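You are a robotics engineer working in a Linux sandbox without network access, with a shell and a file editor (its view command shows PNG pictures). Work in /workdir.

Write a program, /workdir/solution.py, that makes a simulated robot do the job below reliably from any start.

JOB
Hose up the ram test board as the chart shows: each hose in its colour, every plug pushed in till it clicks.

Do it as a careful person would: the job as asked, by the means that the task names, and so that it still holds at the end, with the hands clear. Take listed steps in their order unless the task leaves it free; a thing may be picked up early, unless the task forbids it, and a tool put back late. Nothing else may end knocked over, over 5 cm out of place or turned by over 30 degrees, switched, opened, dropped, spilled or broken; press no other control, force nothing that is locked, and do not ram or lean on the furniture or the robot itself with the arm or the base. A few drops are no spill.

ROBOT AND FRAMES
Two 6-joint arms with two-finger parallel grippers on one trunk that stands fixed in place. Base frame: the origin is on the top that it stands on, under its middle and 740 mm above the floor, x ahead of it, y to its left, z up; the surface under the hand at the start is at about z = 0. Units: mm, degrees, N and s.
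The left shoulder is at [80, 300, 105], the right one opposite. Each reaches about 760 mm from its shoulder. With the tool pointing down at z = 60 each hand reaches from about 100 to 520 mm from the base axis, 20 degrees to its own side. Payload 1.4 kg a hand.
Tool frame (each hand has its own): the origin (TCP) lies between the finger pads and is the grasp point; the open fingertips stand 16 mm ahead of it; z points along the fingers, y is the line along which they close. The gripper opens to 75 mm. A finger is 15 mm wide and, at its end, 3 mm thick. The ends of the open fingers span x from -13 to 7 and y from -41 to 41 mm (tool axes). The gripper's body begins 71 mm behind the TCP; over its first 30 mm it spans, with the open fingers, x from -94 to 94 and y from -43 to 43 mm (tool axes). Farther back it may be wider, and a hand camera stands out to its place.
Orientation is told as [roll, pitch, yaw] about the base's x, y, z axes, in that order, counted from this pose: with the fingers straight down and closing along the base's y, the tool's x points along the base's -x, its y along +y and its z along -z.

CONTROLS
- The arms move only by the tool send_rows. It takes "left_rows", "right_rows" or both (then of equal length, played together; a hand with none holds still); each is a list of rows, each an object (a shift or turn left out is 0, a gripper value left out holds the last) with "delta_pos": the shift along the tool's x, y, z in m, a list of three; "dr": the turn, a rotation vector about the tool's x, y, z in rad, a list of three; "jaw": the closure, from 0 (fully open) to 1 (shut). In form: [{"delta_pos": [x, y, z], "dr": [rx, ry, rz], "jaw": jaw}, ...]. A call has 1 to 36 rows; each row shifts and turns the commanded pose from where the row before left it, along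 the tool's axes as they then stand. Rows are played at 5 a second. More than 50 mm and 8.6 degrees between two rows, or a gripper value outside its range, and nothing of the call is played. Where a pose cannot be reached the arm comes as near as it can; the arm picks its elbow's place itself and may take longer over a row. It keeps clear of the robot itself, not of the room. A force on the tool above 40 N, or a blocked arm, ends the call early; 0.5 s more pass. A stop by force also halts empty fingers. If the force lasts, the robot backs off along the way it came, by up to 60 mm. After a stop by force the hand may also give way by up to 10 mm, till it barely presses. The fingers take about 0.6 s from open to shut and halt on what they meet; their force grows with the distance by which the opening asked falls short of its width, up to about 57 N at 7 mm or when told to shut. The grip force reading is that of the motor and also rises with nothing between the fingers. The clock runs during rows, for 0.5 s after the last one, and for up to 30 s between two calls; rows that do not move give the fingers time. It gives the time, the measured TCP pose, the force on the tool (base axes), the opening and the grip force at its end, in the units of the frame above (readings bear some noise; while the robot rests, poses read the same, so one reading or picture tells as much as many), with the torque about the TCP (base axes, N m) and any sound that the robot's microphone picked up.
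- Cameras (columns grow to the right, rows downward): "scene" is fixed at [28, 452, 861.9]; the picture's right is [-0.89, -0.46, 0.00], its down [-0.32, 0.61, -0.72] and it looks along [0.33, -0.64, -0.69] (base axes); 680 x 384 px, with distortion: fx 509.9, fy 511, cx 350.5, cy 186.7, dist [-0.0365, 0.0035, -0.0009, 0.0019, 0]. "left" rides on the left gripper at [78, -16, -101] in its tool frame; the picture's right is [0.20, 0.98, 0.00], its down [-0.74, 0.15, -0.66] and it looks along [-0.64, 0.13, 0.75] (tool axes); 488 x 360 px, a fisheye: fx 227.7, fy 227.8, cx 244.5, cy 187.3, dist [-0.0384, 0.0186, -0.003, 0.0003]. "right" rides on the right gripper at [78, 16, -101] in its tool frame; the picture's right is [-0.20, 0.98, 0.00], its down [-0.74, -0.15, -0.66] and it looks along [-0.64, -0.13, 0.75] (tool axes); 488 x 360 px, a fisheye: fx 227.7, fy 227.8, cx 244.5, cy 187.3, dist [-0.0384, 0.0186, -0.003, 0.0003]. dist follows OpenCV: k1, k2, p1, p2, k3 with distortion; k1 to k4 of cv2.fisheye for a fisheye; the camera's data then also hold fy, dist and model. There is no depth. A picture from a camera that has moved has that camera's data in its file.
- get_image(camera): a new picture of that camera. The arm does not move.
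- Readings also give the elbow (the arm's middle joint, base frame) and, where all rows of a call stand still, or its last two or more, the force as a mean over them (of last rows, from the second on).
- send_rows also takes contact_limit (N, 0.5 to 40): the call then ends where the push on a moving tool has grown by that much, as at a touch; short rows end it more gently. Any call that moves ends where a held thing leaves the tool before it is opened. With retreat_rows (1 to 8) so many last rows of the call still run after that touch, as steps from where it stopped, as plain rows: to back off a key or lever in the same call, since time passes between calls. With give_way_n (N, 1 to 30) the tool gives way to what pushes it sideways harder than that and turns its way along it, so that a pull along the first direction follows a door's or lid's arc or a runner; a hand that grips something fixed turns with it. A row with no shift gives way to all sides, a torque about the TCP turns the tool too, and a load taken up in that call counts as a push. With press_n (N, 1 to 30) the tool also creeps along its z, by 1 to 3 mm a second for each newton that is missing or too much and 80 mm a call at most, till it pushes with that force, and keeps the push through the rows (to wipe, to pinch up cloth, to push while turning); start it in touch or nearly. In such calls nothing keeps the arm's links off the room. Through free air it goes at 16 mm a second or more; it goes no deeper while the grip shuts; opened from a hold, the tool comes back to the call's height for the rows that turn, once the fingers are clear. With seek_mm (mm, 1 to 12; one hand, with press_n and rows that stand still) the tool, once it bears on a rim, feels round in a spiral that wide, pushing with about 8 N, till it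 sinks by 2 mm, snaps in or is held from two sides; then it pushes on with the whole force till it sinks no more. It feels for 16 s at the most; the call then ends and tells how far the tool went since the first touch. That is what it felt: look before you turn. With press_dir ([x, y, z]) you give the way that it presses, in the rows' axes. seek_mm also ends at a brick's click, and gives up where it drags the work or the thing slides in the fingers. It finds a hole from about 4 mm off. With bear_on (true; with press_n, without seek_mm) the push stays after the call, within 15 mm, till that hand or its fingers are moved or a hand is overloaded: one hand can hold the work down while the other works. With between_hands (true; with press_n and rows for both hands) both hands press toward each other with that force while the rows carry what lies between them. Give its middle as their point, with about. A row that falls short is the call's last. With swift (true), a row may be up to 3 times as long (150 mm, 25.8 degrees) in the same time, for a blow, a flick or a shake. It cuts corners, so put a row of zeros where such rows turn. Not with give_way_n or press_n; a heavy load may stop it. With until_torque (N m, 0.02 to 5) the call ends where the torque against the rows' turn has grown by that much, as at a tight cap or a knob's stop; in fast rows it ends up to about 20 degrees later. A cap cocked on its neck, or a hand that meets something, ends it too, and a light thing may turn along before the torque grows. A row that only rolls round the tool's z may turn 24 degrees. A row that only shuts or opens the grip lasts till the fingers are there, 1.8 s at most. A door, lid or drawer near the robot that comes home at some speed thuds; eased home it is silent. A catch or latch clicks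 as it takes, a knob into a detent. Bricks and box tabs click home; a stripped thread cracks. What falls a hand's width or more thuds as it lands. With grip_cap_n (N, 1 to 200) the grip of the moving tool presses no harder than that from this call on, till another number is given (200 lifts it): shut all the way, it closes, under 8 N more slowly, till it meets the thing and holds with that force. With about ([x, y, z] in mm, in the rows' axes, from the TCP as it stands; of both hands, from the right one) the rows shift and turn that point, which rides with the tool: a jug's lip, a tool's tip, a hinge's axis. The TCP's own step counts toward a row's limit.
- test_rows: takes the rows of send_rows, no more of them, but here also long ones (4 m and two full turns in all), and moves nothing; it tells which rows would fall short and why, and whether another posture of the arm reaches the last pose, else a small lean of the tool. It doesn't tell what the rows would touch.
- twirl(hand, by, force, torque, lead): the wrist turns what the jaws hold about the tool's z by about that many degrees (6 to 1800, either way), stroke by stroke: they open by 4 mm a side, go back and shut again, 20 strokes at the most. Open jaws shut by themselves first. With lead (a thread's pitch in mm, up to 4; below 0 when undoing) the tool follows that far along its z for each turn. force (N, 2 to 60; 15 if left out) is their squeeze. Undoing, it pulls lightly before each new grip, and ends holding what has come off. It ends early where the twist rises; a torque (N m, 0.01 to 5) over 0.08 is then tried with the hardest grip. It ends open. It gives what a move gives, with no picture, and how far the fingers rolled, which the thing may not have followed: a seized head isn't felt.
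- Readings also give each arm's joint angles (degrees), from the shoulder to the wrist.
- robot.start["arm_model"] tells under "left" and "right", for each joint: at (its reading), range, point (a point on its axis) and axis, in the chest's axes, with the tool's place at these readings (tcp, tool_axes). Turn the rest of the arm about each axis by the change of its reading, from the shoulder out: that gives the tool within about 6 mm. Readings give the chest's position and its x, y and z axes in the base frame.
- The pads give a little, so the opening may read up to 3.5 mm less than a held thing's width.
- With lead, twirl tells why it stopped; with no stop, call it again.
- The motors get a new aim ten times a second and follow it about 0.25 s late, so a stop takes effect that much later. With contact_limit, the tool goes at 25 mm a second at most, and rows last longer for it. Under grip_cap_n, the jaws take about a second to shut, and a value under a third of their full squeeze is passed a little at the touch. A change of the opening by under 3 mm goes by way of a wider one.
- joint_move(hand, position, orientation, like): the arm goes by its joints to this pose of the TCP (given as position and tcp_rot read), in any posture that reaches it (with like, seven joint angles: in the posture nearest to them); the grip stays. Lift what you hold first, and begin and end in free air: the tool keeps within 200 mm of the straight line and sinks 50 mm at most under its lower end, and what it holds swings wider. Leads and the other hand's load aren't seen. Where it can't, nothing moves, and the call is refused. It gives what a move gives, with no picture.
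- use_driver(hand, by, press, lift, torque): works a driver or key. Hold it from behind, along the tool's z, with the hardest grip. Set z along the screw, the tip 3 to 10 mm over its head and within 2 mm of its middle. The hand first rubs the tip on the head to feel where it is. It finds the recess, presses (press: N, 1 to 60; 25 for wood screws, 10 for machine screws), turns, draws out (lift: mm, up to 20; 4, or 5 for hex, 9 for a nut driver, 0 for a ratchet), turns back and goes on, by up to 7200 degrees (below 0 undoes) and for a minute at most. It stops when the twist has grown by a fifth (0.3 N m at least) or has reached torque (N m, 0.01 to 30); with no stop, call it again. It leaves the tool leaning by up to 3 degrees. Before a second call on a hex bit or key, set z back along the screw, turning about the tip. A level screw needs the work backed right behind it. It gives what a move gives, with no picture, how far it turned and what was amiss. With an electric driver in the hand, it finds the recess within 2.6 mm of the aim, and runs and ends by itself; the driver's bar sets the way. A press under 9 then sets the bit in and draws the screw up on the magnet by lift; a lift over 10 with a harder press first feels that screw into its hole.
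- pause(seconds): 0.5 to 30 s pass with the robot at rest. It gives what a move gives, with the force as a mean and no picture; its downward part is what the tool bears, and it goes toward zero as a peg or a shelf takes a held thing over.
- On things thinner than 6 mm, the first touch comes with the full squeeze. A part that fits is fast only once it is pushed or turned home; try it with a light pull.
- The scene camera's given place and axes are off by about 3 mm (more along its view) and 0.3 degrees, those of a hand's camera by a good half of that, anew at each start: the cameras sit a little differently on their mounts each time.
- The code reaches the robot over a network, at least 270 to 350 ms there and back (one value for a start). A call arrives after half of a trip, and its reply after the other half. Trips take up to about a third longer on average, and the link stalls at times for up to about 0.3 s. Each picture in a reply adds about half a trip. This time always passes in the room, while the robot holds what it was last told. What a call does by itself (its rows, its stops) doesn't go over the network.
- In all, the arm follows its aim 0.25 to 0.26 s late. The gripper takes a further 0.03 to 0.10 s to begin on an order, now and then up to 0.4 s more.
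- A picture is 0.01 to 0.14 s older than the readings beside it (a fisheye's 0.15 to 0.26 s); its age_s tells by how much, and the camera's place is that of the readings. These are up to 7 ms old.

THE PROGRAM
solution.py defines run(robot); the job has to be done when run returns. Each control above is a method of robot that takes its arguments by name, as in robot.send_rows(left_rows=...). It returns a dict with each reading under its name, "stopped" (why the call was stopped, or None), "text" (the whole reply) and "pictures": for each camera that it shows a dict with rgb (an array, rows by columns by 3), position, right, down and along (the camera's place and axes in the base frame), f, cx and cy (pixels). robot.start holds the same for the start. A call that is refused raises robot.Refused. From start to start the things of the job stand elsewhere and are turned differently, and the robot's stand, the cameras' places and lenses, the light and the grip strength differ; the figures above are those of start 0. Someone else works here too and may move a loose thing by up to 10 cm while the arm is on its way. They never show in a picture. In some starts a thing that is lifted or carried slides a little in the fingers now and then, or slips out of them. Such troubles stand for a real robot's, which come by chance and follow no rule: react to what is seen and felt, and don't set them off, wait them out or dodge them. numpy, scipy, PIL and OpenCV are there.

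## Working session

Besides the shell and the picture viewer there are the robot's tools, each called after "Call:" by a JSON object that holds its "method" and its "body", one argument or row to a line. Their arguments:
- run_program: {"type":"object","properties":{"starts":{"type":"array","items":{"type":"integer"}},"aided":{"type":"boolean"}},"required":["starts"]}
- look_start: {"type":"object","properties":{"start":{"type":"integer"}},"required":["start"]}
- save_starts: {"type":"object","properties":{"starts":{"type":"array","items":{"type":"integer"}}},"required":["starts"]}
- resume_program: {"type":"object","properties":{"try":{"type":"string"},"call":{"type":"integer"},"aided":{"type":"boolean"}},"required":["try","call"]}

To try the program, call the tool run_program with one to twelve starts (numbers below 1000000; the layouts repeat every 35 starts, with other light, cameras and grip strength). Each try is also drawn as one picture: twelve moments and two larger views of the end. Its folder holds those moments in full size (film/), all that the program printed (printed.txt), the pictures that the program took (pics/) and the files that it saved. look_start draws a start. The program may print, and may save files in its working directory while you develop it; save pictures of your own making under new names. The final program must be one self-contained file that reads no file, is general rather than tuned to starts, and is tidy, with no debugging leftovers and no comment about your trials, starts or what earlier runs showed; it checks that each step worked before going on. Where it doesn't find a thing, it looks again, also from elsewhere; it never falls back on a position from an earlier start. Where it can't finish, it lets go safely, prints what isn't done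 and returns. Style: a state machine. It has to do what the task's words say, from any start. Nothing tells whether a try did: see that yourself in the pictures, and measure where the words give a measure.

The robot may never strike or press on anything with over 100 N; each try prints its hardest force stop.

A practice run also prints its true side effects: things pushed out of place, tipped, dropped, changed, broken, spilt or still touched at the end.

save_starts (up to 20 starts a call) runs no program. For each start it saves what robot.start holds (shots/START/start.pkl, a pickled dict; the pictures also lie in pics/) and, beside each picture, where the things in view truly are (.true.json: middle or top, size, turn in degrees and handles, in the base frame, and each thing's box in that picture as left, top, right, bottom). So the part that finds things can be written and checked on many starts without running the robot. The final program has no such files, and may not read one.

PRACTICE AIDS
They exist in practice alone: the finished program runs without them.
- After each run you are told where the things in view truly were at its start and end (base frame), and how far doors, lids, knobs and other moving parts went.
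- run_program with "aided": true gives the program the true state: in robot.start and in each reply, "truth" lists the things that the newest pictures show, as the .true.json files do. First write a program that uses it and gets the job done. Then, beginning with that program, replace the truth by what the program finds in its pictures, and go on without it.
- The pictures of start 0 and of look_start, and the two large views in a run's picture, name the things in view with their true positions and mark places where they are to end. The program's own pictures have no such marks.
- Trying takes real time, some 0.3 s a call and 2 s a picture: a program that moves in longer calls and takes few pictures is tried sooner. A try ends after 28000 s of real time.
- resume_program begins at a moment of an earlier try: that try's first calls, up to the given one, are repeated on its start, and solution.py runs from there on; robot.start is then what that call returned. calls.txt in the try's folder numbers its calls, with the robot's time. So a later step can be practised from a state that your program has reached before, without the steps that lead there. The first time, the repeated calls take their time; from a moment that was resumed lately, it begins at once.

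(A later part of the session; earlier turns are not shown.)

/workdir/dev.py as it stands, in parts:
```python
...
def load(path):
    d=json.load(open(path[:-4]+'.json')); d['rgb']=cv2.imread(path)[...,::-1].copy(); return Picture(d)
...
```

```bash
cd /workdir && cat lib/40_rig.py && cat mk.sh && cat ed.py && tail -40 exp/00_dev.py
```

```text
# ---------------------------------------------------------------- moving the arms

SHAKE = np.outer([1, -1, 0.7, -0.7, 0.45, -0.45, 0.2, 0], [0.7, 0.8, 0.8, 1.0, 1.0, 1.2])
REST = np.array([-35.0, -30.0, 125.0, 45.0, 90.0, 0.0])
LEVERS = np.array([1, 1, 0.8, 0.6, 0.5, 0.4])
SOFTNESS = np.array([0.8, 0.78, 0.85, 5.9, 6.6, 6.5])  # degrees for each N m
HOSE_GRIP, PLUG_GRIP, MORE_THAN_PLUG = 2.0, 10.0, 17.8


class Setback(Exception):
    """A step could not be planned, or did not do what it should."""


def effort(hand, a, b):
    """How many rows at full speed it takes from the joint angles a to b, if these are near each other."""
    length, angle = gap(forward(hand, a), forward(hand, b))
    return np.maximum(np.maximum(length / 42, angle / 7.5), np.abs(b - a).max(-1) / 11)


def timed(knots, pace=1.0, ramp=2):
    """Each hand's joint angles, row by row, along its knots; the speed rises and falls smoothly over ramp rows."""
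    knots = {hand: np.concatenate([np.linspace(a, b, 8, endpoint=False) for a, b in zip(k, k[1:])] + [k[-1:]])
             for hand, k in knots.items()}
    ends = np.cumsum(np.r_[0, np.max([effort(hand, k[:-1], k[1:]) for hand, k in knots.items()], 0) + 1e-6])
    count = int(np.ceil(max(ends[-1] + ramp, min(ends[-1] / pace + ramp, 36), 2 * ramp)))
    t = np.arange(count) + 0.5
    s = np.cumsum(np.sin(np.pi / 2 * np.minimum(np.minimum(t, count - t) / ramp, 1)) ** 2)
    return {hand: np.array([np.interp(s / s[-1], ends / ends[-1], joint) for joint in k.T]).T for hand, k in knots.items()}


def bending(hand, q, grip):
    """By how many degrees each joint has to be told to go on for the held plug to press down with one newton."""
    heights = (forward(hand, q[..., None, :] + 0.01 * np.eye(7, 6)) @ grip[..., None, :, :])[..., 2, 3]
    return 18 / np.pi * (heights[..., 6:] - heights[..., :6]) * SOFTNESS


def yielding(gaps):
    """How tight the least of these gaps to a hose is; as a hose gives way, this stays under 1."""
    return 1 - np.exp(np.minimum(gaps.min(-1) - 30, 0) / 35)


def distance(a, b):
    """A measure of the way between two sets of joint angles."""
    return norm((a - b) * LEVERS)


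def cheapest_way(costs, toll):
    """The nodes from the first to the second; each edge's toll is added to its cost only once a best way takes it."""
    paid = set()
    while True:
        before, way = dijkstra(costs, indices=1, return_predecessors=True)[1], [0]
        while way[-1] != 1:
            way.append(before[way[-1]])
        fresh = [edge for edge in zip(way, way[1:]) if edge not in paid]
        if not fresh:
            return way
        for i, j in fresh:
            costs[i, j] = costs[j, i] = costs[i, j] + toll(i, j)
            paid |= {(i, j), (j, i)}


class Arm:
    """One arm, addressed in true joint angles and poses: the survey's errors are taken off each command."""

    def __init__(self, rig, hand):
        self.rig, self.hand = rig, hand
        self.aim = self.joints()
        self.doubt = 25.0
        self.grip, self.sure = None, True
        self.first_nut = None  # where the held plug's nut was seen when it was taken
        self.resting = self.adrift = False
        self.barred = np.zeros((0, 6))

    def reading(self, name):
        return self.rig.state[f'{self.hand}_{name}']

    def joints(self):
        return np.delete(self.reading('joint angles'), 2)

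    def true(self, q):
        return q + self.rig.survey.error(self.hand, q)

    def goal(self):
        """The true joint angles that the arm is told to hold."""
        return self.true(self.aim)

    def tool(self):
        return forward(self.hand, self.true(self.joints()))

    def plug(self):
        return self.tool() @ self.grip

    def nut(self):
        return nut_end(self.rig.picture(self.hand), self.rig.survey.mount(self.hand), self.grip)

    def shape(self):
        return arm_shape(self.hand, self.true(self.joints()), self.reading('opening'))

    def shunning(self, q):
        """How tight these joint angles count for being near those at which this arm has failed; failures add up."""
        return np.minimum(np.maximum(0.9 - distance(q[..., None, :], self.barred) / 25, 0).sum(-1), 0.9)

    def rows(self, path):
        """The rows that lead through these true joint angles, and the commanded angles after each."""
        aims = path - self.rig.survey.error(self.hand, path - self.rig.survey.error(self.hand, path))
        poses = forward(self.hand, np.vstack([self.aim, aims]))
        return [{'delta_pos': (D[:3, 3] / 1000).tolist(), 'dr': np.radians(rotvec(D[:3, :3])).tolist()}
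                for D in inv(poses[:-1]) @ poses[1:]], aims

    def move(self, *poses, pace=1.0, ramp=2, shake=0.0, **options):
        """A straight move through the poses; a dying shake at its end works the joints through their friction."""
        poses = [forward(self.hand, self.goal()), *poses]
        knots = inverse(self.hand, np.array([poses[0]] + [between(a, b, t) for a, b in zip(poses, poses[1:])
                                                          for t in (1 / 3, 2 / 3, 1)]))
        if slack(knots[1:]).min() < min(-1, slack(knots[0]) - 1):
            raise Setback('a pose is out of reach')
        path = timed({self.hand: knots}, pace, ramp)[self.hand]
        self.rig.play({self.hand: np.vstack([path, path[-1] + shake * SHAKE]) if shake else path}, **options)

    def settle(self, tool, **options):
        """Goes to a pose as exactly as the joints allow; returns by how much the command has to lie off it."""
        bias = np.zeros(3)
        for attempt in range(3):
            self.move(shifted(tool, bias), pace=0.5, shake=0.7 if attempt else 1.0, **options)
            miss = tool[:3, 3] - self.tool()[:3, 3]
            if norm(miss) < 1.3 or attempt == 2:
                break
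            bias += 0.7 * np.clip(miss, -9, 9)
        return bias

    def hover(self, plug):
        """Brings the held plug to just over this pose; returns the pose that it has to be told, to get there."""
        return shifted(plug, self.settle(shifted(plug, 7 * UP) @ inv(self.grip)))

    def jaws(self, opening):
        """Opens the fingers so wide, or shuts them; returns the opening that they come to."""
        if opening:
            self.grip = None
        self.rig.play({self.hand: np.tile(self.goal(), (3, 1))}, opening=opening)
        return self.reading('opening')

    def sync(self):
        """After a stop the commanded pose is known only roughly: a move by the joints, on the spot, sets it anew."""
        if self.adrift:
            self.adrift, aim = False, self.joints()
            with suppress(self.rig.robot.Refused):
                self.rig.take(self.rig.robot.joint_move(
                    hand=self.hand, position=self.reading('position'), orientation=self.reading('tcp_rot'),
                    like=self.reading('joint angles')))
                self.aim = aim

    def bear(self, plug, offsets, tilts, forces):
        """Leads the held plug through these offsets and tilts about its tip, pressing it down with these forces."""
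        plugs = pose(Rot.from_rotvec(tilts, degrees=True).as_matrix() @ plug[:3, :3], plug[:3, 3] + offsets)
        path = inverse(self.hand, plugs @ inv(self.grip))
        self.rig.play({self.hand: path + np.outer(forces, bending(self.hand, path[0], self.grip))})

    def feel(self, plug, radius, rows):
        """Sets the plug down lightly and rubs its tip round in a dying spiral, so that it drops into a hole nearby."""
        k = np.arange(rows)
        oval = (toward(60.0 * k) * [1.2, 0.9, 0]) @ about(2, heading(plug[:3, 0])).T  # the tip's place is least sure ahead
        offsets = oval * np.interp(k, [5, 8, rows - 1], [0, radius, 0])[:, None]
        self.bear(plug, offsets + np.outer(np.interp(k, [0, 4], [5, -2]), UP), 0 * offsets, np.interp(k, [2, 5], [0, 2]))

    def push(self, plug, force, tilt):
        """Pushes the plug down and eases off again, rocking it meanwhile so that it does not jam."""
        ramp, rocking = int(force / 3) + 1, int(5 * tilt)
        k = np.arange(2 * ramp + rocking)
        tilts = toward(60.0 * k) * np.interp(k, [1, ramp + 0.7 * rocking, ramp + rocking + 2], [0, tilt, 0])[:, None]
        self.bear(plug, -6 * UP, tilts, np.interp(k, [-1, ramp - 1, ramp + rocking - 1, k[-1]], [0, force, force, 0]))


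class Rig:
    """The robot's two arms and their cameras, with the means to plan their moves."""

    def __init__(self, robot):
        self.robot, self.state = robot, robot.start
        FOOT.update(DRAWN_FOOT)
        self.arms = {hand: Arm(self, hand) for hand in SIDE}
        self.survey = Survey({hand: inv(forward(hand, arm.joints())) @ Picture(robot.start['pictures'][hand]).T
                              for hand, arm in self.arms.items()})
        self.room = Room(self.survey)
        self.woods = {hand: [] for hand in SIDE}
        self.dangling = self.drift = None
        self.sounds = ''

    def take(self, reply):
        self.state = {**self.state, **reply}
        self.sounds += str(reply.get('heard') or '')
        return reply

    def check_grips(self):
        for hand, arm in self.arms.items():
            if arm.grip is not None and arm.reading('opening') < HOSE_GRIP:
                arm.grip = None
                raise Setback(f'the plug has slipped from the {hand} hand')
            if arm.grip is not None and arm.reading('opening') < PLUG_GRIP and arm.sure:
                arm.grip, arm.sure = backed(arm.grip, 25), False
                raise Setback(f'the plug has slid through the {hand} hand')

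    def play(self, paths, opening=None, **options):
        """Plays paths of true joint angles together."""
        for hand in paths:
            self.arms[hand].sync()
        plans = {hand: self.arms[hand].rows(path) for hand, path in paths.items()}
        if opening is not None:
            for rows, _ in plans.values():
                rows[0]['jaw'] = float(1 - opening / OPENING)
        for i in range(0, min(map(len, paths.values())), 36):
            reply = self.take(self.robot.send_rows(
                **{f'{hand}_rows': rows[i:i + 36] for hand, (rows, _) in plans.items()}, **options))
            barred = [hand for hand in paths if any(key.startswith(f'{hand} hand out of reach') for key in reply)]
            for hand, (_, aims) in plans.items():
                self.arms[hand].aim, self.arms[hand].resting = aims[i:i + 36][-1], False
            for hand in SIDE if reply['stopped'] else barred:
                arm = self.arms[hand]
                arm.aim, arm.adrift = arm.joints(), True
                if hand in barred:
                    arm.barred = np.vstack([arm.barred, arm.goal()])
            self.check_grips()
            if reply['stopped'] or barred:
                raise Setback('a move was cut short')

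    def pause(self, seconds):
        self.take(self.robot.pause(seconds=seconds))
        self.check_grips()

    def picture(self, hand):
        return Picture(self.take(self.robot.get_image(camera=hand))['pictures'][hand])

    def look(self, hand, reach=12):
        """A new picture from a hand, with the best estimate of its true pose."""
        picture = self.picture(hand)
        read = shifted(picture.T @ inv(self.survey.mounts[hand]), FOOT[hand] - DRAWN_FOOT[hand])
        picture.hand, picture.q = hand, inverse(hand, read)
        picture.ports = self.survey.learn(hand, picture.q, picture, self.room.free, reach)
        self.woods[hand] += [wood for wood in [wood_colour(picture.rgb)] if wood is not None]
        picture.shares = shares(picture.rgb * (WOOD / np.median(self.woods[hand] or [WOOD], 0)))
        picture.arms = [arm.shape()[:2] for arm in self.arms.values()]
        return picture

    def arm_crowding(self, hand, q, shape, other, extra):
        arm, centres, radii = self.arms[hand], shape.centres[..., :-2, :], shape.radii[:-2]
        room = shape.room[:-2] + extra + arm.doubt
        tight = [1 - (self.room.hard(centres) - radii) / room]
        if other:
            apart = ball_distance(centres, other.centres, other.radii + KEEP_OFF) - radii - KEEP_OFF[:-2]
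            tight.append(1 - apart / (room + 10))
        soft = (0.84 + extra / 40) * yielding(self.room.soft(centres) - radii - extra)
        return reduce(np.maximum, [t.max(-1) for t in tight] + [soft, arm.shunning(q)], cramp(hand, q, shape, extra))

    def hose_crowding(self, moving, shapes, reaching):
        holders = [hand for hand, arm in self.arms.items() if arm.grip is not None]
        ends = [shapes[hand].tool @ self.arms[hand].grip for hand in holders]
        carried, tight, hose, distances = any(hand in moving for hand in holders), 0.0, None, []
        if holders and self.room.anchor:
            ends.append(self.room.seated(self.room.anchor))
        if len(ends) == 2:
            tight, hose = carried * tension(*ends), spanned(*ends)
        elif holders:
            tight = carried * np.minimum((ends[0][..., 2, 0] + 0.2) / 0.45, 0.95)  # or the hose falls over the hand
            hose = hanging(ends[0], self.drift)[1] if self.dangling else None
        if self.dangling in moving:
            palm = shapes[self.dangling].centres[..., FINGERS:, :], shapes[self.dangling].radii[FINGERS:]
            distances += [self.room.hard(hose), ball_distance(hose, *palm) + 20]
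            sway = np.linspace(0.15, 1, hose.shape[-2]) * (55 if self.drift is None else 25)
            tight = np.maximum(tight, yielding(self.room.soft(hose) - sway - 5))
        if hose is not None and not reaching:
            distances += [ball_distance(hose, *shapes[hand][:2]) for hand in SIDE if hand not in holders]
        return reduce(np.maximum, [np.minimum(0.8 - d.min(-1) / 50, 0.98) for d in distances], tight)

    def crowding(self, joints, extra=0.0, opening=None, reaching=False, alone=False):
        """How tight these stacks of joint angles are, by hand: 0 is roomy, and at 1 something touches.

        A hand that is reaching may touch the hose in work; one that is alone minds neither that nor the other arm."""
        shapes = {hand: arm_shape(hand, joints.get(hand, arm.goal()),
                                  opening if opening and hand in joints and arm.grip is None else arm.reading('opening'))
                  for hand, arm in self.arms.items()}
        tight = [self.arm_crowding(hand, q, shapes[hand], None if alone else shapes[OTHER[hand]], extra)
                 for hand, q in joints.items()]
        return reduce(np.maximum, tight, 0.0 if alone else self.hose_crowding(joints, shapes, reaching))

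    def choose(self, poses, cost, limit=0.7, **options):
        """The index of the cheapest candidate with room. Poses go by hand, candidate and the steps of a candidate."""
        joints = {hand: inverse(hand, T if T.ndim == 4 else T[:, None]) for hand, T in poses.items()}
        cost = cost + sum(np.maximum(q[:, 0, 0] - 100, 0) / 12 for q in joints.values())  # or the trunk hems an arm in
        order = np.flatnonzero(np.min([slack(q).min(1) for q in joints.values()], 0) > 10 - 8 * limit)
        order, best, lowest = order[np.argsort(cost[order])], None, np.inf
        for i in range(0, len(order), 60):
            part = order[i:i + 60]
            if cost[part[0]] >= lowest:
                break
            tight = self.crowding({hand: q[part] for hand, q in joints.items()}, **options).max(1)
            total = np.where(tight < limit, cost[part] + 10 * tight ** 2, np.inf)
            if total.min() < lowest:
                best, lowest = part[total.argmin()], total.min()
        return best, lowest

    def roadmap(self, hands, ends, places, boldness):
        """Joint angles for these hands: ways out of both ends, and random ones beside and above these places."""
        def tools(nodes, change):
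            return np.stack([inverse(hand, change(forward(hand, nodes[:, i]))) for i, hand in enumerate(hands)], 1)

        escapes = np.concatenate([tools(ends, lambda T: shifted(backed(T, back), rise * UP))
                                  for rise, back in ((50, 0), (110, 0), (170, 0), (0, 70), (70, 70), (150, 70))])
        noise = RANDOM.normal([0, -8, -5, 0, 0, 0], [15, 15, 20, 25, 20, 20], places.shape)
        noise *= spread(0.2, 1.3, len(places))[:, None, None]
        lifts = boldness * RANDOM.normal([0, 0, 60], [45, 45, 55], (len(places), 3))
        nodes = np.concatenate([places + boldness * noise, tools(places, lambda T: shifted(T, lifts)) + noise / 4])
        return escapes, RANDOM.permutation(nodes)

    def route(self, goals):
        """Waypoints from the present joint angles to the goals: the best way through a lazily checked random roadmap.

        While that way is tight, the roadmap is drawn anew, most densely round its tight places."""
        def tight(nodes, extra=15.0):
            return self.crowding({hand: nodes[:, i] for i, hand in enumerate(goals)}, extra)

        def line(a, b):
            return np.linspace(a, b, int(norm(distance(a, b)) / 2) + 3)

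        way = ends = np.array([[self.arms[hand].goal() for hand in goals], list(goals.values())])
        at_ends, places = tight(ends, 0).max(), line(*ends)
        weights = np.ones(len(places))
        for boldness, enough in ((1.0, 0.6), (1.8, 0.8), (1.2, 0.9), (2.2, 0.9), (0.8, 1.0), (1.5, 1.0)):
            escapes, nodes = self.roadmap(goals, ends, RANDOM.choice(places, 300, p=weights / weights.sum()), boldness)
            nodes = np.concatenate([ends, way[1:-1], escapes[tight(escapes, 0) < 1],
                                    nodes[np.argsort(np.maximum(tight(nodes), 0.4), kind='stable')[:38]]])
            way = nodes[cheapest_way(norm(distance(nodes[:, None], nodes)) + 25,
                                     lambda i, j: 500 * (tight(line(nodes[i], nodes[j])) ** 6).sum())]
            places = np.concatenate([line(a, b) for a, b in zip(way, way[1:])])
            profile = tight(places, 0)
            if profile.max() < max(enough, at_ends + 0.1):
                break
            weights = 0.03 + np.clip(profile, 0, 1.2) ** 4
        if profile.max() > max(1, at_ends + 0.2):
            raise Setback('there is no free way for the arm')
        return [dict(zip(goals, node)) for node in way]

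    def travel(self, goals, shake=0.0, opening=None):
        """Takes the arms to true joint angles, round whatever is in the way, and gently if they hold a hose."""
        way = self.route(goals)
        loaded = any(self.arms[hand].grip is not None for hand in goals)
        legs = [timed({hand: np.array([a[hand], b[hand]]) for hand in goals}, *((0.7, 9) if loaded else (1.0, 2)))
                for a, b in zip(way, way[1:])]
        if shake:
            legs.append({hand: q + shake * SHAKE for hand, q in goals.items()})
        while legs:
            paths = legs.pop(0)
            while legs and sum(max(map(len, p.values())) for p in (paths, legs[0])) <= 36:
                paths = {hand: np.vstack([paths[hand], more]) for hand, more in legs.pop(0).items()}
            self.play(paths, opening)

    def rest(self, hand):
        """Folds an arm out of the other one's way."""
        if not self.arms[hand].resting:
            joints = REST + spread(-1, 1, 3000).reshape(-1, 6) * [50, 35, 35, 35, 0, 0]
            best, _ = self.choose({hand: forward(hand, joints)}, norm(joints - REST) / 25, limit=1.0, extra=15.0)
            if best is None:
                raise Setback('there is no place to rest')
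            self.travel({hand: joints[best]})
            self.arms[hand].resting = True

    def viewpoints(self, hand, targets, near, far, count=4000):
        """Random tool poses within reach that show one of the targets, and their cameras' poses."""
        R = facing(spread(-150, 150, count), spread(-30, 75, count), spread(-40, 40, count))
        sight = (R @ unit(spread([-0.45, -0.35, 1], [-0.1, 0.35, 1], count))[..., None])[..., 0]
        eyes = RANDOM.choice(np.atleast_2d(targets), count) - sight * spread(near, far, count)[:, None]
        tools = pose(R, eyes - R @ self.survey.mount(hand)[:3, 3])
        tools = tools[slack(inverse(hand, tools)) > 8]
        return tools, tools @ self.survey.mount(hand)

    def shows(self, hand, cameras, points, fingers=False):
        """Which of the points lie in each camera's picture, clear of its hand or else at least of its palm."""
        d = unit(apply(inv(cameras), points))
        x, _, z = np.moveaxis(d @ self.survey.mount(hand)[:3, :3].T, -1, 0)
        return (d[..., 2] > 0.56) & (d[..., 1] > -0.95 * d[..., 2]) & (-x < (1.4 if fingers else 0.6) * z)

    def detour(self, hand, tools):
        """A cost for the way from here to each of these poses."""
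        return distance(inverse(hand, tools), self.arms[hand].goal()) / 100

    def view(self, hand, tools, cost, reach=12, shake=0.0):
        """A picture from the best of these tool poses."""
        loose = np.clip(2 - gravity_torques(hand, inverse(hand, tools))[:, 0], 0, 2)  # a shoulder without load has play
        best, _ = self.choose({hand: tools}, cost + self.detour(hand, tools) + 2 * loose, limit=0.5, extra=8.0)
        if best is None:
            raise Setback('there is no place to look from')
        self.travel({hand: inverse(hand, tools[best])}, shake)
        return self.look(hand, reach)
#!/bin/bash
cd /workdir; cat lib/*.py exp/00_dev.py exp/$1.py > solution.py; python3 -c "import ast;ast.parse(open('solution.py').read())"
def sub(path, old, new, count=1):
    path='/workdir/'+path; s=open(path).read(); assert old in s, (path, old); open(path,'w').write(s.replace(old,new,count))
def swap(path, start, end, new):
    path='/workdir/'+path; s=open(path).read(); a=s.index(start); b=s.index(end,a) if end else len(s); open(path,'w').write(s[:a]+new+s[b:])
    HOSE[0] = out = _trace(pictures, colour, plug)
    for p in pictures: PICS[p.n]['hose'] = out
    return out
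_approach = Job.approach
def approach(self, hand, plug, costs, opening):
    steps, cost = _approach(self, hand, plug, costs, opening)
    if steps is not None:
        b = hand_balls(hand, 40.); log(f'  approach cost {cost:.1f} clear {ball_distance(apply(inv(steps[2]), HOSE[0]), b[:, :3], b[:, 3]).min() - 3:.0f} bulge {norm(apply(inv(plug), HOSE[0][-1])[:2]):.0f} slant {slant_of(inv(steps[2]) @ plug):.0f} tight {self.rig.crowding({hand: inverse(hand, steps)}, reaching=True, opening=opening).max():.2f}')
    return steps, cost
Job.approach = approach
_stations = Job.stations
def stations(self, hand, grip, steps, costs):
    st, wait = _stations(self, hand, grip, steps, costs); o = self.arms[OTHER[hand]]; P = forward(o.hand, wait) @ o.grip; H = st[2] @ grip
    log(f'  wait at {(P[:3, 3] - H[:3, 3]) @ H[:3, :3]} axis {P[:3, 2] @ H[:3, :3]} tension {tension(st[:3] @ grip, P[None] + 0 * st[:3]).max():.2f}', explain(self.rig, {hand: inverse(hand, st[2]), o.hand: wait})); return st, wait
Job.stations = stations
_is_bare = is_bare
def is_bare(picture, port):
    out = _is_bare(picture, port); i = norm(apply(JOB.survey.board(), PORT_POINTS) - port).argmin()
    if out != JOB.room.free[i]: log('   port', list(PORTS)[i], 'BARE' if out else 'free but not seen so')
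    return out
_play = Rig.play; DQ = []
def play(self, paths, opening=None, **options):
    n = {h: len(a.barred) for h, a in self.arms.items()}
    try: _play(self, paths, opening, **options)
    except Setback:
        for h in paths:
            if len(self.arms[h].barred) > n[h] or 'force' in (SPY.last.get('stopped') or '') or 'block' in (SPY.last.get('stopped') or ''):
                log('   CUT', explain(self, {h: self.arms[h].goal()}), 'path', paths[h][::max(len(paths[h]) // 4, 1)].round().tolist(), 'other', self.arms[OTHER[h]].goal(), 'F', self.arms[h].reading('force'))
        raise
    for h in paths: a = self.arms[h]; DQ.append((h, a.joints(), a.aim, a.reading('force'), a.reading('moment')))
    pickle.dump(DQ, open('dq.pkl', 'wb'))
    if SPY.t > LIMIT: raise TimeoutError
Rig.play = play; LIMIT = 1e9
_nut = Arm.nut; NUTS = []
def nut(self):
    out = _nut(self); T = self.tool(); P = self.plug(); ps = plugs(); t = min(ps, key=lambda t: norm(along(P, 21) - t['centre'])) if ps else None
    log('  NUT', TAG[0], self.hand, round(float(out), 1), round(float(self.first_nut), 1) if TAG[0] == 'plug_first' else '', f'slant {slant_of(self.grip):.0f}', t and f"truth {(t['centre'] - along(P, 21)) @ P[:3, :3]} tilt {t['tilt']} mine {np.degrees(np.arccos(P[2, 2])):.0f}")
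    NUTS.append(dict(n=SPY.n, tag=TAG[0], hand=self.hand, grip=self.grip, colour=JOB.colour, mount=self.rig.survey.mount(self.hand), out=out, rgb=SPY.last['pictures'][self.hand]['rgb'][100:230, 200:290].copy(), lens={k: v for k, v in Picture(SPY.last['pictures'][self.hand]).__dict__.items() if k != 'rgb'})); pickle.dump(NUTS, open('nuts.pkl', 'wb'))
    return out
Arm.nut = nut
```

```bash
cd /workdir && sed -n 245,385p lib/70_job.py; grep -n "def nut_end" -A25 lib/35_plugs.py
```

```text
                found += [(score - norm(along(plug, SLEEVE_MIDDLE) - centre) / radius / 5, score, plug, pair) for score, plug
                          in find_plugs(pair, self.colour, points, DIRECTIONS[DIRECTIONS @ guess[:3, 2] > 0.65], 3)
                          if score > fair and self.belongs(plug)]
            pictures.append(picture)
            _, score, *best = max(found, key=lambda item: item[0], default=(0, 0))
            if score > good:
                break
        if not found:
            raise Setback(f'the {self.colour} plug is not where it was expected')
        return best

    def levelled(self, pictures, plug, slope):
        """The pose of a plug, given that it lies flat if it is about at the level of its ground and within that slope."""
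        sleeve = along(plug, SLEEVE_MIDDLE)
        if abs(plug[2, 2]) > slope or norm(self.room.resting(sleeve) - sleeve) > 7:
            return plug
        return refine(pictures, self.colour, plug_pose(self.room.resting(sleeve), unit(plug[:3, 2] * [1, 1, 0])), level=True)

    def take(self, hand, plug, pictures, steps, opening):
        """Goes over a plug, makes sure that it is still there, and shuts the fingers on it."""
        rig, arm = self.rig, self.arms[hand]
        rig.travel({hand: inverse(hand, steps[0])}, shake=0.7, opening=45.0)
        near, sleeve = rig.look(hand), along(plug, SLEEVE_MIDDLE)
        exact = refine([*pictures, near, near], self.colour, plug)
        if exact[:3, 2] @ plug[:3, 2] < 0.97:  # one more view cannot overturn the axis
            exact = plug_pose(along(exact, SLEEVE_MIDDLE), plug[:3, 2])
        exact = self.levelled([near], exact, 0.2)
        by_hose = norm(steps[-1, :3, 3] - sleeve) > 30
        if score_of([near], self.colour, exact) < (0.3 if rig.dangling else 0.5):  # a hanging plug may be backlit
            if not by_hose:
                raise Setback(f'the {self.colour} plug has moved')
            exact = plug
        R = turn(np.degrees(np.cross(plug[:3, 2], exact[:3, 2])))
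        hover, close, there = pose(R, along(exact, BITE) - R @ along(plug, BITE)) @ steps
        bias = arm.settle(close, opening=opening)
        arm.move(shifted(there, bias), pace=0.15, shake=0.3)
        grip = squeezed(inv(arm.tool()) @ exact)
        thinnest, thickest = (HOSE_GRIP, PLUG_GRIP) if by_hose else (PLUG_GRIP, MORE_THAN_PLUG)
        if not thinnest < arm.jaws(0) < thickest:
            arm.jaws(opening)
            arm.move(close, hover, pace=0.5)
            raise Setback('the fingers did not shut on the plug alone')
        arm.grip, arm.sure = grip, not by_hose
        arm.first_nut = arm.nut()

    def pick(self):
        rig, (hand, guess) = self.rig, self.chosen
        self.forget(along(guess, BITE), 18)
        self.unseen = np.maximum(self.unseen, self.likely() * (norm(self.cells - guess[:3, 3]) < 100))
        rig.rest(OTHER[hand])
        plug, pictures = self.inspect(hand, guess, 45)
        plug = self.levelled(pictures, plug, 0.35)
        steps, _ = self.grasp(hand, plug)
        if steps is None:
            raise Setback('the plug cannot be reached')
        self.take(hand, plug, pictures, steps, 27.0)
        self.forget(along(plug, HOSE_LENGTH + PLUG_LENGTH), 80)
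        self.unseen = np.maximum(self.unseen, self.likely() * (norm(self.cells - along(plug, 150)) < 260))
        self.arms[hand].move(*steps[1::-1], pace=0.4)
        self.hoist(hand, along(plug, 130))
        return self.decide

    def high_poses(self, hand, count, level=0.0):
        """Random tool poses in which a hose would hang from this hand down to near that level, and its plug's poses.

        Once it is known how the hose hangs, they keep the hand's tilt, and some are its present pose."""
        now = forward(hand, self.arms[hand].goal())
        tools = pose(facing(spread(-150, 150, count), spread(-20, 85, count), spread(-100, 100, count)),
                     spread([50, -560, 200], [480, 420, 400], count) + level * UP)
        if self.rig.drift is not None:
            tools[:, :3, :3] = about(2, spread(-120, 120, count)) @ now[:3, :3]
            tools[:count // 500] = now
        tools = tools[slack(inverse(hand, tools)) > 7]
        plugs = tools @ self.arms[hand].grip
        return tools[plugs[:, 2, 0] < 0.05], plugs[plugs[:, 2, 0] < 0.05]

    def hoist(self, hand, place):
        """Lifts a hose over the place where it lies, so that its far end is dragged along its own line."""
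        rig = self.rig
        tools, plugs = self.high_poses(hand, 60000, place[2])
        cost = norm(hanging(plugs)[0] - place - 30 * UP) / 30 + 2 * rig.detour(hand, tools)
        rig.dangling = hand
        best, _ = rig.choose({hand: tools}, cost)
        rig.dangling = None
        if best is not None:
            rig.travel({hand: inverse(hand, tools[best])})

    # ------------------------------------------------ getting both plugs into the hands

    def held(self):
        """The pose of the plug that the hose hangs from."""
        return self.arms[self.rig.dangling].plug()

    def twist_cost(self, holder, plugs, headings):
        if not self.holds_well(holder):
            return 0.0
        seats = self.seat(holder), self.seat(OTHER[holder])
        near, far = (self.survey.port(seat.port) for seat in seats)
        finals = [HEADINGS[seat.costs.min(1).argmin()] for seat in seats]
        return (twist(plugs, headings, finals, heading(far - near)) / 130) ** 2

    def meeting(self, holder, grip, tilt, count=40000):
        """Joint angles for the holder and for the other hand, which is at the hanging plug with this grip."""
        rig, other = self.rig, OTHER[holder]
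        tools, plugs = self.high_poses(holder, 2 * count)
        tips = hanging(plugs, rig.drift)[0]
        high = np.flatnonzero((tips[:, 2] > 40) & (tips[:, 2] < 170))
        if not len(high):
            raise Setback('the hose does not hang as it should')
        ways = np.linspace(hanging(self.arms[holder].plug())[0], tips, 8)[2:] * [1, 1, 0] + 120 * UP
        snags = np.maximum(140 - self.room.soft(tips), 0) + np.maximum(110 - self.room.soft(ways).min(0), 0)
        some, turns = RANDOM.choice(high, count), RANDOM.choice(len(HEADINGS), count)
        tools, plugs, tips = tools[some], plugs[some], tips[some]
        if self.hung:
            others, cost = holding(plugs @ self.hung.plug, HEADINGS[turns], grip), self.hung.costs[turns]
        else:
            tilts = spread([-tilt, -tilt, 0], [tilt, tilt, 0], count)
            others = holding(pose(Rot.from_rotvec(tilts, degrees=True).as_matrix(), tips), HEADINGS[turns], grip)
            cost = norm(tilts) / 15 + 0.8 * np.cos(np.radians(HEADINGS[turns] - heading(leaning(plugs))))
        detour = rig.detour(holder, tools)
        cost = (cost + self.twist_cost(holder, plugs, heading(others[:, :3, 2])) + detour + 2 * (detour > 0.01)
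                + 3 * (self.room.hard(tips * [1, 1, 0] + 60 * UP) < 55) + snags[some] / 30
                + np.maximum(22 - slack(inverse(other, others)), 0) / 4 + ((norm(tips - FOOT[other]) - 300) / 120) ** 2
                + np.maximum(15 - slack(inverse(holder, tools)), 0) / 4 + np.maximum(140 - tools[:, 0, 3], 0) / 30
                + self.setbacks * spread(0, 0.3, count))
        best, _ = rig.choose({holder: np.stack([tools, tools], 1), other: np.stack([backed(others, HOVER), others], 1)},
                             cost, limit=0.8, extra=12.0, opening=45.0, reaching=True)
        if best is None:
            raise Setback('there is no place where the hands can meet')
        return {holder: inverse(holder, tools[best]), other: inverse(other, others[best])}

    def approach(self, hand, plug, costs, opening):
        """The best approach to a plug that hangs or stands, given a cost for each heading and slant, and its cost."""
        steps = approaches(plug, HEADINGS[:, None], SLANTS, 7.0).reshape(-1, 3, 4, 4)
        costs = costs.ravel() + self.rig.detour(hand, steps[:, 0]) / 2
        if self.rig.dangling:
            costs += self.twist_cost(self.rig.dangling, self.held(), heading(steps[:, 2, :3, 2]))
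        best, cost = self.rig.choose({hand: steps}, costs, limit=0.85, opening=opening, reaching=True)
        return None if best is None else steps[best], cost

    def hand_over(self):
174:def nut_end(picture, camera, grip):
175-    """How far behind its tip a held plug is seen to be bright; its sleeve is no brighter than the fingers beside it."""
176-    def brightness(lengths, widths):
177-        return picture.sample(apply(grip, [[[-PLUG_RADIUS, y, s] for y in widths] for s in lengths]), T=camera).min(-1) + 10
178-
179-    plug, fingers = brightness(range(15, 38), range(-4, 5)), brightness(range(32, 42), (-13, -11, 11, 13))
180-    return 14.5 + np.clip(np.log(np.median(plug, 1) / np.median(fingers)) / 0.25, 0, 1).sum()
181-
182-
183-def holding(plugs, headings, grip):
184-    """Tool poses that hold plugs with this grip, turned about the plugs' axes."""
185-    return plugs @ pose(about(2, headings), np.zeros(3)) @ inv(grip)
186-
187-
188-def approaches(plug, headings, slants, depth, upright=0.0):
189-    """Tool poses on the way to a plug: hovering, close to it, and round it. Upright eases the slant farther off."""
190-    ease = np.clip(90 * np.sign(slants) - slants, -upright, upright)
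191-    return np.stack([backed(holding(plug, headings, grip_at(slants + ease, depth)), HOVER),
192-                     holding(plug, headings, grip_at(slants + ease / 4, depth) @ pose(np.eye(3), np.multiply.outer(
193-                         np.sign(slants), [20, 0, 0]))),
194-                     holding(plug, headings, grip_at(slants, depth))], -3)
195-
196-
197-def bulge(hand, plug, hose):
198-    """For each heading and slant, a cost for how near a hand that takes this plug comes to the points of its hose."""
199-    points, balls = apply(inv(holding(plug, HEADINGS[:, None], grip_at(SLANTS))), hose), hand_balls(hand, 40.0)
```

```bash
cd /workdir && ls runs | tail -15; grep -n "did not shut" -B14 runs/025_start308/log.txt | head -120
```

```text
023_start310
023_start311
023_start312
025_start107
025_start256
025_start257
025_start305
025_start306
025_start308
025_start315
025_start322
025_start323
025_start343
025_start344
025_start349
178-[287 957]   SETBACK hand_over the blue plug has moved line [1668, 2017, 1534] ['take', 'take']
179-[287 957] STATE hand_over ('blue', 'TAIL1', 'A1') ['left'] 
180-[290 976]   inspect right [314.1  91.6 120.9] hd 0
181-[296 995]   found [304.4 111.3 115.7] off [-9.8 19.6 -5.2] hd 100 tilt 17 scores [0.64, 0.77] truth blue  [-2.4  0.7  3.3] tilt 3 yaw -25.0
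182-[296 995]   held [187.5  13.8 343. ] x_z -0.18 rise 29 drift [-1.2 15.6 -4. ]
183-[296 995]   approach cost 10.6 clear -6 bulge 37 slant 61 tight 0.00
184-[296 995] STATE hand_over ('blue', 'TAIL1', 'A1') ['left'] 
185-[299 1015]   inspect right [371.3 119.6  96.2] hd 171
186-[304 1036]   found [365.4 121.2  99. ] off [-5.9  1.5  2.8] hd -62 tilt 3 scores [0.97, 0.83] truth blue  [-0.4  2.8  4. ] tilt 5 yaw 47.0
187-[304 1036]   held [422.3 -24.4 323.8] x_z -0.17 rise 29 drift [ 5.1 26.  -2.5]
188-[304 1036]   approach cost 2.5 clear 9 bulge 11 slant 61 tight 0.17
189-[306 1041]   exact [ 0. -0. -0.] 0.2 [0.97, 0.83, 0.92, 0.92]
190-[312 1056]   closure 0.0 truth in tool [(array([ 3., 34.,  7.]), 'blue')]
191-[314 1061]   take right op 39.8 hd 20 
192:[314 1061]   SETBACK hand_over the fingers did not shut on the plug alone line [1668, 2017, 1545] ['take', 'take']
193-[314 1061] STATE hand_over ('blue', 'TAIL1', 'A1') ['left'] 
194-[318 1092]   inspect right [281.7  63.3  63.1] hd 0
195-[323 1108]   found [315.4  50.   70.5] off [ 33.6 -13.3   7.4] hd 80 tilt 6 scores [0.9, 0.96] truth blue  [0.6 0.  2.5] tilt 5 yaw 109.0
196-[323 1108]   held [362.6 189.1 271.7] x_z -0.21 rise 40 drift [-2.8 36.3  8.3]
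197-[323 1108]   approach cost 1.2 clear 3 bulge 8 slant 55 tight 0.00
198-[325 1112]   exact [ 2.8  2.4 -1.6] 3.1 [0.9, 0.64, 0.59, 0.59]
199-[331 1129]   closure 0.0 truth in tool [(array([-7., 25.,  4.]), 'blue')]
200-[333 1133]   take right op 40.0 hd -8 
201:[333 1133]   SETBACK hand_over the fingers did not shut on the plug alone line [1668, 2017, 1545] ['take', 'take']
202-[333 1133] STATE hand_over ('blue', 'TAIL1', 'A1') ['left'] 
203-[336 1152]   inspect right [205.7  46.7  94.4] hd 0
204-[340 1165]   found [220.9  29.5  93.1] off [ 15.2 -17.1  -1.3] hd 59 tilt 5 scores [0.9, 0.89] truth blue  [0.1 0.5 1.9] tilt 5 yaw 56.0
205-[340 1165]   held [325.8 118.4 355.6] x_z -0.37 rise 4 drift [-1.7 23.3 -2.4]
206-[340 1165]   approach cost 2.0 clear 7 bulge 8 slant 61 tight 0.00
207-[342 1171]   exact [0.4 0.  0.8] 1.4 [0.85, 0.87, 0.83, 0.83]
208-[348 1187]   closure 0.0 truth in tool [(array([-25.,  10.,  32.]), 'blue')]
209-[350 1191]   take right op 40.2 hd -240 
210:[350 1191]   SETBACK hand_over the fingers did not shut on the plug alone line [1668, 2017, 1545] ['take', 'take']
211-[350 1191] STATE hand_over ('blue', 'TAIL1', 'A1') ['left'] 
212-[353 1212]   inspect right [261.7  60.   82.9] hd 0
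213-[358 1228]   found [287.4  47.5  82.7] off [ 25.7 -12.5  -0.2] hd 72 tilt 4 scores [0.91, 0.86] truth blue  [-1.4 -1.5  3.3] tilt 5 yaw 84.0
214-[358 1228]   held [373.2 155.  325.5] x_z -0.53 rise 20 drift [-8.6 27.2 -0.7]
215-[358 1228]   approach cost 1.5 clear 3 bulge 8 slant 55 tight 0.00
216-[360 1237]   exact [ 1.2  3.3 -1.5] 2.2 [0.72, 0.71, 0.56, 0.56]
217-[366 1253]   closure 0.0 truth in tool [(array([-13.,  10.,  13.]), 'blue')]
218-[368 1257]   take right op 40.3 hd -11 
219:[368 1257]   SETBACK hand_over the fingers did not shut on the plug alone line [1668, 2017, 1545] ['take', 'take']
220-[368 1257] STATE hand_over ('blue', 'TAIL1', 'A1') ['left'] 
221-[372 1282]   inspect right [268.7  70.7  99.6] hd 0
222-[376 1295]   found [297.   65.4  98.7] off [28.3 -5.3 -0.9] hd 86 tilt 4 scores [0.86, 0.9] truth blue  [-2.  -2.4  3.3] tilt 5 yaw 103.0
223-[376 1295]   held [347.3 195.3 328.7] x_z -0.39 rise 27 drift [-8.9 27.8 -0.1]
224-[376 1295]   approach cost 0.4 clear 5 bulge 8 slant 55 tight 0.00
225-[378 1300]   exact [ 0.3 -0.9  0.1] 1.7 [0.83, 0.84, 0.82, 0.82]
226-[384 1316]   closure 0.0 truth in tool [(array([-3., 28.,  5.]), 'blue')]
227-[386 1320]   take right op 40.1 hd 23 
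228:[386 1320]   SETBACK hand_over the fingers did not shut on the plug alone line [1668, 2017, 1545] ['take', 'take']
229-[386 1320] STATE hand_over ('blue', 'TAIL1', 'A1') ['left'] 
230-[390 1343]   inspect right [214.2  61.8  85. ] hd 0
231-[395 1360]   found [242.3  56.5  82.3] off [28.1 -5.3 -2.7] hd 96 tilt 5 scores [0.84, 0.87] truth blue  [-0.3  0.5  0.7] tilt 5 yaw 92.0
232-[395 1360]   held [291.3 181.4 337.9] x_z -0.46 rise 10 drift [-8.  28.2 -1.7]
233-[395 1360]   approach cost 2.0 clear 11 bulge 0 slant 61 tight 0.00
234-[397 1365]   exact [ 0.4 -0.  -0.7] 1.4 [0.81, 0.85, 0.75, 0.75]
235-[403 1381]   closure 0.0 truth in tool [(array([-2., 35.,  1.]), 'blue')]
236-[405 1385]   take right op 40.0 hd 33 
237:[405 1385]   SETBACK hand_over the fingers did not shut on the plug alone line [1668, 2017, 1545] ['take', 'take']
238-[405 1385] STATE hand_over ('blue', 'TAIL1', 'A1') ['left'] 
239-[408 1404]   inspect right [284.9  69.1  87.9] hd 0
240-[413 1420]   found [317.1  55.1  90.1] off [ 32.2 -13.9   2.2] hd 71 tilt 5 scores [0.88, 0.91] truth blue  [-0.1 -0.1  2.9] tilt 5 yaw 106.0
241-[413 1420]   held [382.6 181.7 301.2] x_z -0.34 rise 39 drift [-7.  34.1  1.8]
242-[413 1420]   approach cost 1.2 clear 3 bulge 7 slant 55 tight 0.00
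243-[415 1426]   exact [ 0.4  1.  -0.9] 1.0 [0.86, 0.89, 0.67, 0.67]
244-[421 1442]   closure 0.3 truth in tool [(array([-6., 25.,  7.]), 'blue')]
245-[423 1446]   take right op 40.2 hd -7 
246:[423 1446]   SETBACK hand_over the fingers did not shut on the plug alone line [1668, 2017, 1545] ['take', 'take']
247-[423 1446] STATE hand_over ('blue', 'TAIL1', 'A1') ['left'] 
248-[426 1467]   inspect right [112.1  33.5 130. ] hd 0
249-[430 1480]   found [154.9  17.3 136.6] off [ 42.7 -16.1   6.5] hd 89 tilt 4 scores [0.88, 0.91] truth blue  [-1.9 -0.3  0.4] tilt 5 yaw 113.0
250-[430 1480]   held [210.2 145.1 328.2] x_z -0.23 rise 49 drift [-13.2  44.3   6.6]
251-[430 1480]   approach cost 0.9 clear 5 bulge 9 slant 55 tight 0.06
252-[432 1487]   exact [-0.1  0.6 -0.3] 0.8 [0.88, 0.9, 0.56, 0.56]
253-[438 1503]   closure 0.0 truth in tool [(array([-11.,  16.,  13.]), 'blue')]
254-[440 1508]   take right op 40.1 hd 36 
255:[440 1508]   SETBACK hand_over the fingers did not shut on the plug alone line [1668, 2017, 1545] ['take', 'take']
```

```bash
cd /workdir && cat dev.py | head -60; cat q79.py; ls runs/025_start308 | head -20; python3 - <<'E'
import pickle, numpy as np
np.set_printoptions(precision=1, suppress=True, linewidth=200)
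D = pickle.load(open('/workdir/runs/025_start308/dq.pkl','rb'))
for i,(h,q,a,f,m) in enumerate(D):
    if h=='right' and i%3==0: print(i, (q-a), f)
E
```

```text
import json,glob,os,pickle,sys
for f in sorted(glob.glob('/workdir/lib/*.py')): exec(compile(open(f).read(),f,'exec'))
np.set_printoptions(precision=2,suppress=True,linewidth=200)
def load(path):
    d=json.load(open(path[:-4]+'.json')); d['rgb']=cv2.imread(path)[...,::-1].copy(); return Picture(d)
def rundir(run,start=None): return glob.glob(f'/workdir/runs/{run:03d}_start{"*" if start is None else start}')[0]
def pic(run,start,n):
    return load([f for f in glob.glob(rundir(run,start)+'/pics/*.png') if int(os.path.basename(f).split('_')[0])==n][0])
def save(im,name='a',s=1):
    im=np.clip(im,0,255).astype(np.uint8)
    if s!=1: im=cv2.resize(im,None,fx=s,fy=s,interpolation=cv2.INTER_CUBIC)
    cv2.imwrite(f'/workdir/view/{name}.png',im[...,::-1] if im.ndim==3 else im)
BOARDS={**{k:(230,-120) for k in(7,34)},28:(228,-166),29:(242,-22),8:(284,-169),26:(284,-169),0:(385,-270),30:(385,-270),6:(385,-215),33:(385,-215),18:(340,-226),**{k:(383,-70) for k in(4,21,24,32)},31:(380,-120),**{k:(338,-122) for k in(16,17,25)},1:(336,-166)}
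def board_of(s): return BOARDS.get(s%35,(385,30))
def shots(run,start,tag=None):
    d=rundir(run,start); out=[]; woods={h:[] for h in SIDE}
    fs=sorted(glob.glob(d+'/pics/*.png'),key=lambda f:int(os.path.basename(f).split('_')[0]))[3:]
    by=dict(zip([int(l.split()[0]) for l in open(d+'/calls.txt') if 'get_image' in l],fs))
    for n,a in pickle.load(open(d+'/pics.pkl','rb')).items():
        if n not in by: continue
        f=by[n]
        p=Picture.__new__(Picture); p.__dict__.update(a); p.n=n; p.rgb=cv2.imread(f)[...,::-1].copy(); out.append(p)
        w=wood_colour(p.rgb); woods[p.hand]+=[w] if w is not None else []; p.gain=WOOD/np.median(woods[p.hand] or [WOOD],0)
    out=[p for p in out if not tag or p.tag.startswith(tag)]
    for p in out: p.shares=shares(p.rgb*p.gain)
    return out

def draw(im,p,plug,col=(0,255,0),k=1,off=(0,0)):
    a=plug[:3,2]; side=unit(np.cross(a,p.T[:3,3]-plug[:3,3]))
    prof=[(0,2.2),(10,2.2),(10,7.2),(22,7.2),(22,6.5),(38,6.5),(42,3),(65,3)]; pts=[along(plug,s)+u*side for s,u in prof]+[along(plug,s)-u*side for s,u in prof[::-1]]
    cv2.polylines(im,[(((p.project(np.array(pts))-off+.5)*k-.5)*16).astype(np.int32)],True,col,1,cv2.LINE_AA,4)
def crop(p,plug,half=30,k=4,more=()):
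    c=p.project(along(plug,30)).round().astype(int); im=cv2.getRectSubPix(p.rgb,(2*half+1,2*half+1),tuple(map(float,c))); im=cv2.resize(im,None,fx=k,fy=k,interpolation=cv2.INTER_CUBIC)
    draw(im,p,plug,k=k,off=c-half)
    for m in more: draw(im,p,m,(255,0,255),k=k,off=c-half)
    return im
def sheet(ims,cols,name='a'):
    ims=list(ims)+[ims[0]*0]*(-len(ims)%cols); save(np.vstack([np.hstack(ims[i:i+cols]) for i in range(0,len(ims),cols)]),name)
def label(im,t): cv2.putText(im,t,(3,14),0,.45,(255,255,0),1,cv2.LINE_AA); return im

def room_of(p):
    S=Survey(p.mounts); S.x=p.x; R=Room(S); R.board_found(); return R
def to_truth(p,s): return np.eye(4)
from dev import *
import re
def by_call(start):
    d=rundir(25,start); fs=sorted(glob.glob(d+'/pics/*.png'),key=lambda f:int(os.path.basename(f).split('_')[0]))[3:]
    return dict(zip([int(l.split()[0]) for l in open(d+'/calls.txt') if 'get_image' in l],fs))
def at(start,n):
    B=by_call(start); k=max(k for k in B if k<=n); return label(cv2.resize(cv2.imread(B[k])[...,::-1],None,fx=.85,fy=.85,interpolation=cv2.INTER_AREA),f'{start} {k}')
if __name__=='__main__':
    cl=lambda s:[int(re.match(r'\[(\d+)',l).group(1)) for l in open(rundir(25,s)+'/log.txt') if 'closure' in l]
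    c=cl(308); ims=[at(308,227),at(308,c[0]-6),at(308,c[0]),at(308,c[3]),at(308,c[6]),at(349,cl(349)[0]),at(349,cl(349)[1]),at(323,cl(323)[0]),at(343,360),at(343,416),at(343,480),at(107,247)]
    sheet(ims,4,'a')
calls.txt
dq.pkl
film
film.png
log.txt
nuts.pkl
pics
pics.pkl
printed.txt
snap_108.pkl
snap_121.pkl
snap_125.pkl
snap_129.pkl
snap_136.pkl
snap_147.pkl
snap_162.pkl
snap_175.pkl
snap_189.pkl
snap_201.pkl
snap_212.pkl
15 [-0.3  0.4 -0.6  0.1  0.3  0.4] [-0.1, 1.7, 0.9]
18 [ 0.1 -0.1 -0.   0.1  0.1 -0.1] [0.3, 0.7, -0.8]
21 [ 0.   0.1 -0.1  0.2  0.1  0.1] [-1.1, -0.2, -2.1]
24 [-0.2 -0.6  0.4  0.3  0.7 -0.2] [-0.4, -1.0, -0.4]
27 [-0.  -0.3  0.   0.2  0.2  0.3] [0.5, 1.1, -0.8]
30 [-0.1 -0.2  0.1  0.  -0.2 -0.1] [-0.5, -0.6, 0.3]
33 [ 0.2  0.6  0.3 -0.1  0.4  0.4] [0.2, -0.2, -2.0]
36 [ 0.1 -0.1 -0.7  1.2  0.4 -0.3] [-0.2, -0.2, 0.9]
48 [-0.1 -0.5 -0.5 -0.3 -1.9 -0.3] [0.6, 0.8, 2.0]
51 [ 0.1 -0.6  0.4  0.1 -0.2  0.1] [-0.4, -1.2, -0.3]
75 [ 0.2 -0.1 -0.3  0.  -0.  -0.1] [0.1, 0.0, 0.6]
78 [ 0.  -0.2  0.   0.4  0.1 -0.3] [0.3, -0.7, 0.4]
84 [ 0.2 -0.4  0.4 -0.8  0.8  0.4] [-0.5, 0.4, -1.9]
87 [-0.2 -0.2 -0.2  1.7  0.4 -0.2] [0.8, -1.2, 0.3]
96 [0.7 0.7 0.3 0.2 0.7 0.6] [0.1, 1.0, -1.7]
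102 [ 0.6 -0.2  0.3  0.5  0.7  0.3] [-0.3, -1.3, -2.5]
123 [-0.   0.6 -0.5  0.  -0.8 -0.2] [-0.4, 1.0, 1.8]
126 [ 0.2  0.4 -0.2 -0.1 -0.3  0.2] [-0.5, -0.3, -1.2]
129 [-0.1 -0.2 -0.2 -0.1 -0.4 -0.4] [0.3, -1.6, -1.7]
132 [ 0.9  0.2 -0.8  0.5  0.4  0.6] [0.7, 0.0, 1.5]
153 [ 0.  -0.3  0.   0.1  0.3 -0.1] [-2.1, -1.2, -1.3]
156 [ 0.4  0.2  0.1 -0.1 -0.3  0.2] [1.2, -0.6, -0.1]
159 [ 0.4 -0.1  0.1 -0.1 -0.2  0.3] [0.5, -0.1, 0.4]
162 [ 0.4 -0.3  0.1 -0.1 -0.1  0.2] [0.8, -0.9, -0.4]
165 [ 0.5  0.1 -0.2 17.2 -2.8 -1.7] [-7.5, 1.2, -17.2]
168 [-1.8 -0.6  0.3  0.5  4.8 -5.3] [-2.4, -1.4, -2.9]
180 [ -6.8   0.1  -3.9  18.6   2.2 -16.2] [1.3, 0.5, 0.3]
183 [-1.7 -0.3 -3.2 -1.5  0.8 -2.7] [0.2, 1.1, 1.0]
186 [-3.1 -0.1 -0.4  2.8  4.8 -4.7] [-0.1, -0.2, -0.8]
189 [-4.4  1.1 -5.2 -1.9 -0.4 -2.2] [1.4, 0.0, 1.1]
192 [-3.2  0.4 -2.2  3.6  5.6 -3.9] [0.9, 0.9, 1.1]
198 [-6.8 -0.6  1.8 -2.4 -2.1 -7.6] [0.3, 0.5, -1.1]
201 [-5.3 -0.8  5.3 -6.9  1.4 -7.7] [0.4, 0.5, -0.4]
204 [-5.1 -1.5  5.5 -6.5  1.7 -7.5] [-0.4, 0.1, 0.0]
207 [-4.1  1.1 -5.6 -1.8  0.3 -1.3] [2.1, 0.0, 1.2]
210 [-5.  -1.3  0.3  2.   2.8 -6. ] [0.1, -0.7, 0.7]
213 [-5.  -2.2  8.2 -6.8  4.9 -5.1] [-0.4, 0.1, 0.1]
216 [-5.6 -2.2  8.3 -8.   4.7 -6.5] [0.1, -0.5, -0.6]
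219 [-5.4 -2.   8.2 -9.5  4.7 -7.9] [-0.7, -0.5, -0.3]
225 [-5.6  0.7 -1.8  4.3  6.5 -4.3] [0.0, -0.7, -0.3]
228 [-6.   1.  -1.2  6.2  5.8 -6.8] [0.1, -0.6, -0.6]
231 [-6.1  1.1 -1.   6.7  5.3 -7.2] [1.8, 0.2, -0.4]
237 [-3.3 -0.1 -1.7  3.   6.  -3. ] [0.8, -1.5, 0.7]
240 [-5.2 -1.7  8.2 -6.2  4.8 -5. ] [0.7, -1.1, 0.3]
243 [-4.9 -1.5  8.2 -7.   5.  -5. ] [0.5, 1.0, 0.0]
246 [-4.6 -1.1  5.5 -2.   5.8 -1. ] [0.3, 0.0, 1.3]
249 [-3.3  0.3 -2.2  3.6  5.8 -3.9] [1.5, 0.9, 0.8]
252 [-5.4 -1.3  5.6 -5.4  2.  -7.3] [-1.1, -2.0, -1.3]
255 [-4.9 -1.6  5.8 -5.6  2.6 -7.1] [-0.6, -1.7, 0.6]
258 [-5.1 -0.8  6.1 -5.4  2.3 -6.7] [1.4, 1.4, -0.9]
264 [-3.1 -0.7  3.9  0.7  3.2 -2.6] [0.9, 0.2, -1.0]
267 [-5.9 -1.5  6.  -5.2  0.7 -7.7] [-0.2, -0.5, -0.6]
270 [-5.6 -1.5  6.  -5.3  1.4 -7. ] [-1.5, -0.1, 0.4]
273 [-4.1  0.4 -4.3 -3.2 -0.3 -0.8] [0.5, 0.9, 1.8]
276 [-4.  -0.  -1.   2.8  5.9 -3.8] [-0.4, -0.5, 0.2]
279 [-5.2 -2.   8.7 -8.5  4.8 -6.8] [-0.5, -1.8, -0.5]
282 [-4.9 -2.6  8.5 -8.2  5.  -6.4] [-0.9, 0.7, 0.2]
285 [-4.9 -1.4  8.5 -6.2  4.3 -4.8] [0.9, 1.6, -0.1]
288 [-1.3  0.1  2.3  2.7  4.8 -0.8] [-0.2, -0.1, 0.0]
291 [-4.3 -2.   5.2 -1.   2.3 -4.4] [-0.1, 1.6, 1.6]
294 [-4.  -1.7  5.9 -1.9  2.8 -4.3] [0.0, -1.8, -1.9]
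297 [-3.6 -1.   5.5 -0.4  2.1 -3.2] [0.3, 0.2, -1.2]
```

```bash
cd /workdir && grep -n "joint_move\|efus" runs/025_start308/calls.txt runs/025_start308/log.txt | head -40; sed -n 255,300p runs/025_start308/log.txt
```

```text
runs/025_start308/calls.txt:240:240 808.6 s joint_move
runs/025_start308/calls.txt:248:248 842.9 s joint_move
runs/025_start308/calls.txt:254:254 870.3 s joint_move
runs/025_start308/log.txt:112:[239 802]    REFUSED joint_move it found no way there; nothing moved
runs/025_start308/log.txt:123:[243 812]    REFUSED joint_move it found no way there; nothing moved
runs/025_start308/log.txt:129:[245 817]    REFUSED joint_move it found no way there; nothing moved
runs/025_start308/log.txt:135:[247 822]    REFUSED joint_move it found no way there; nothing moved
runs/025_start308/log.txt:141:[249 828]    REFUSED joint_move it found no way there; nothing moved
runs/025_start308/log.txt:147:[252 836]    REFUSED joint_move it found no way there; nothing moved
runs/025_start308/log.txt:158:[257 849]    REFUSED joint_move it found no way there; nothing moved
[440 1508]   SETBACK hand_over the fingers did not shut on the plug alone line [1668, 2017, 1545] ['take', 'take']
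[440 1508] STATE finish ('blue', 'TAIL1', 'A1') ['left'] 
[445 1530] END left 3 real 3078 cpu 88
```

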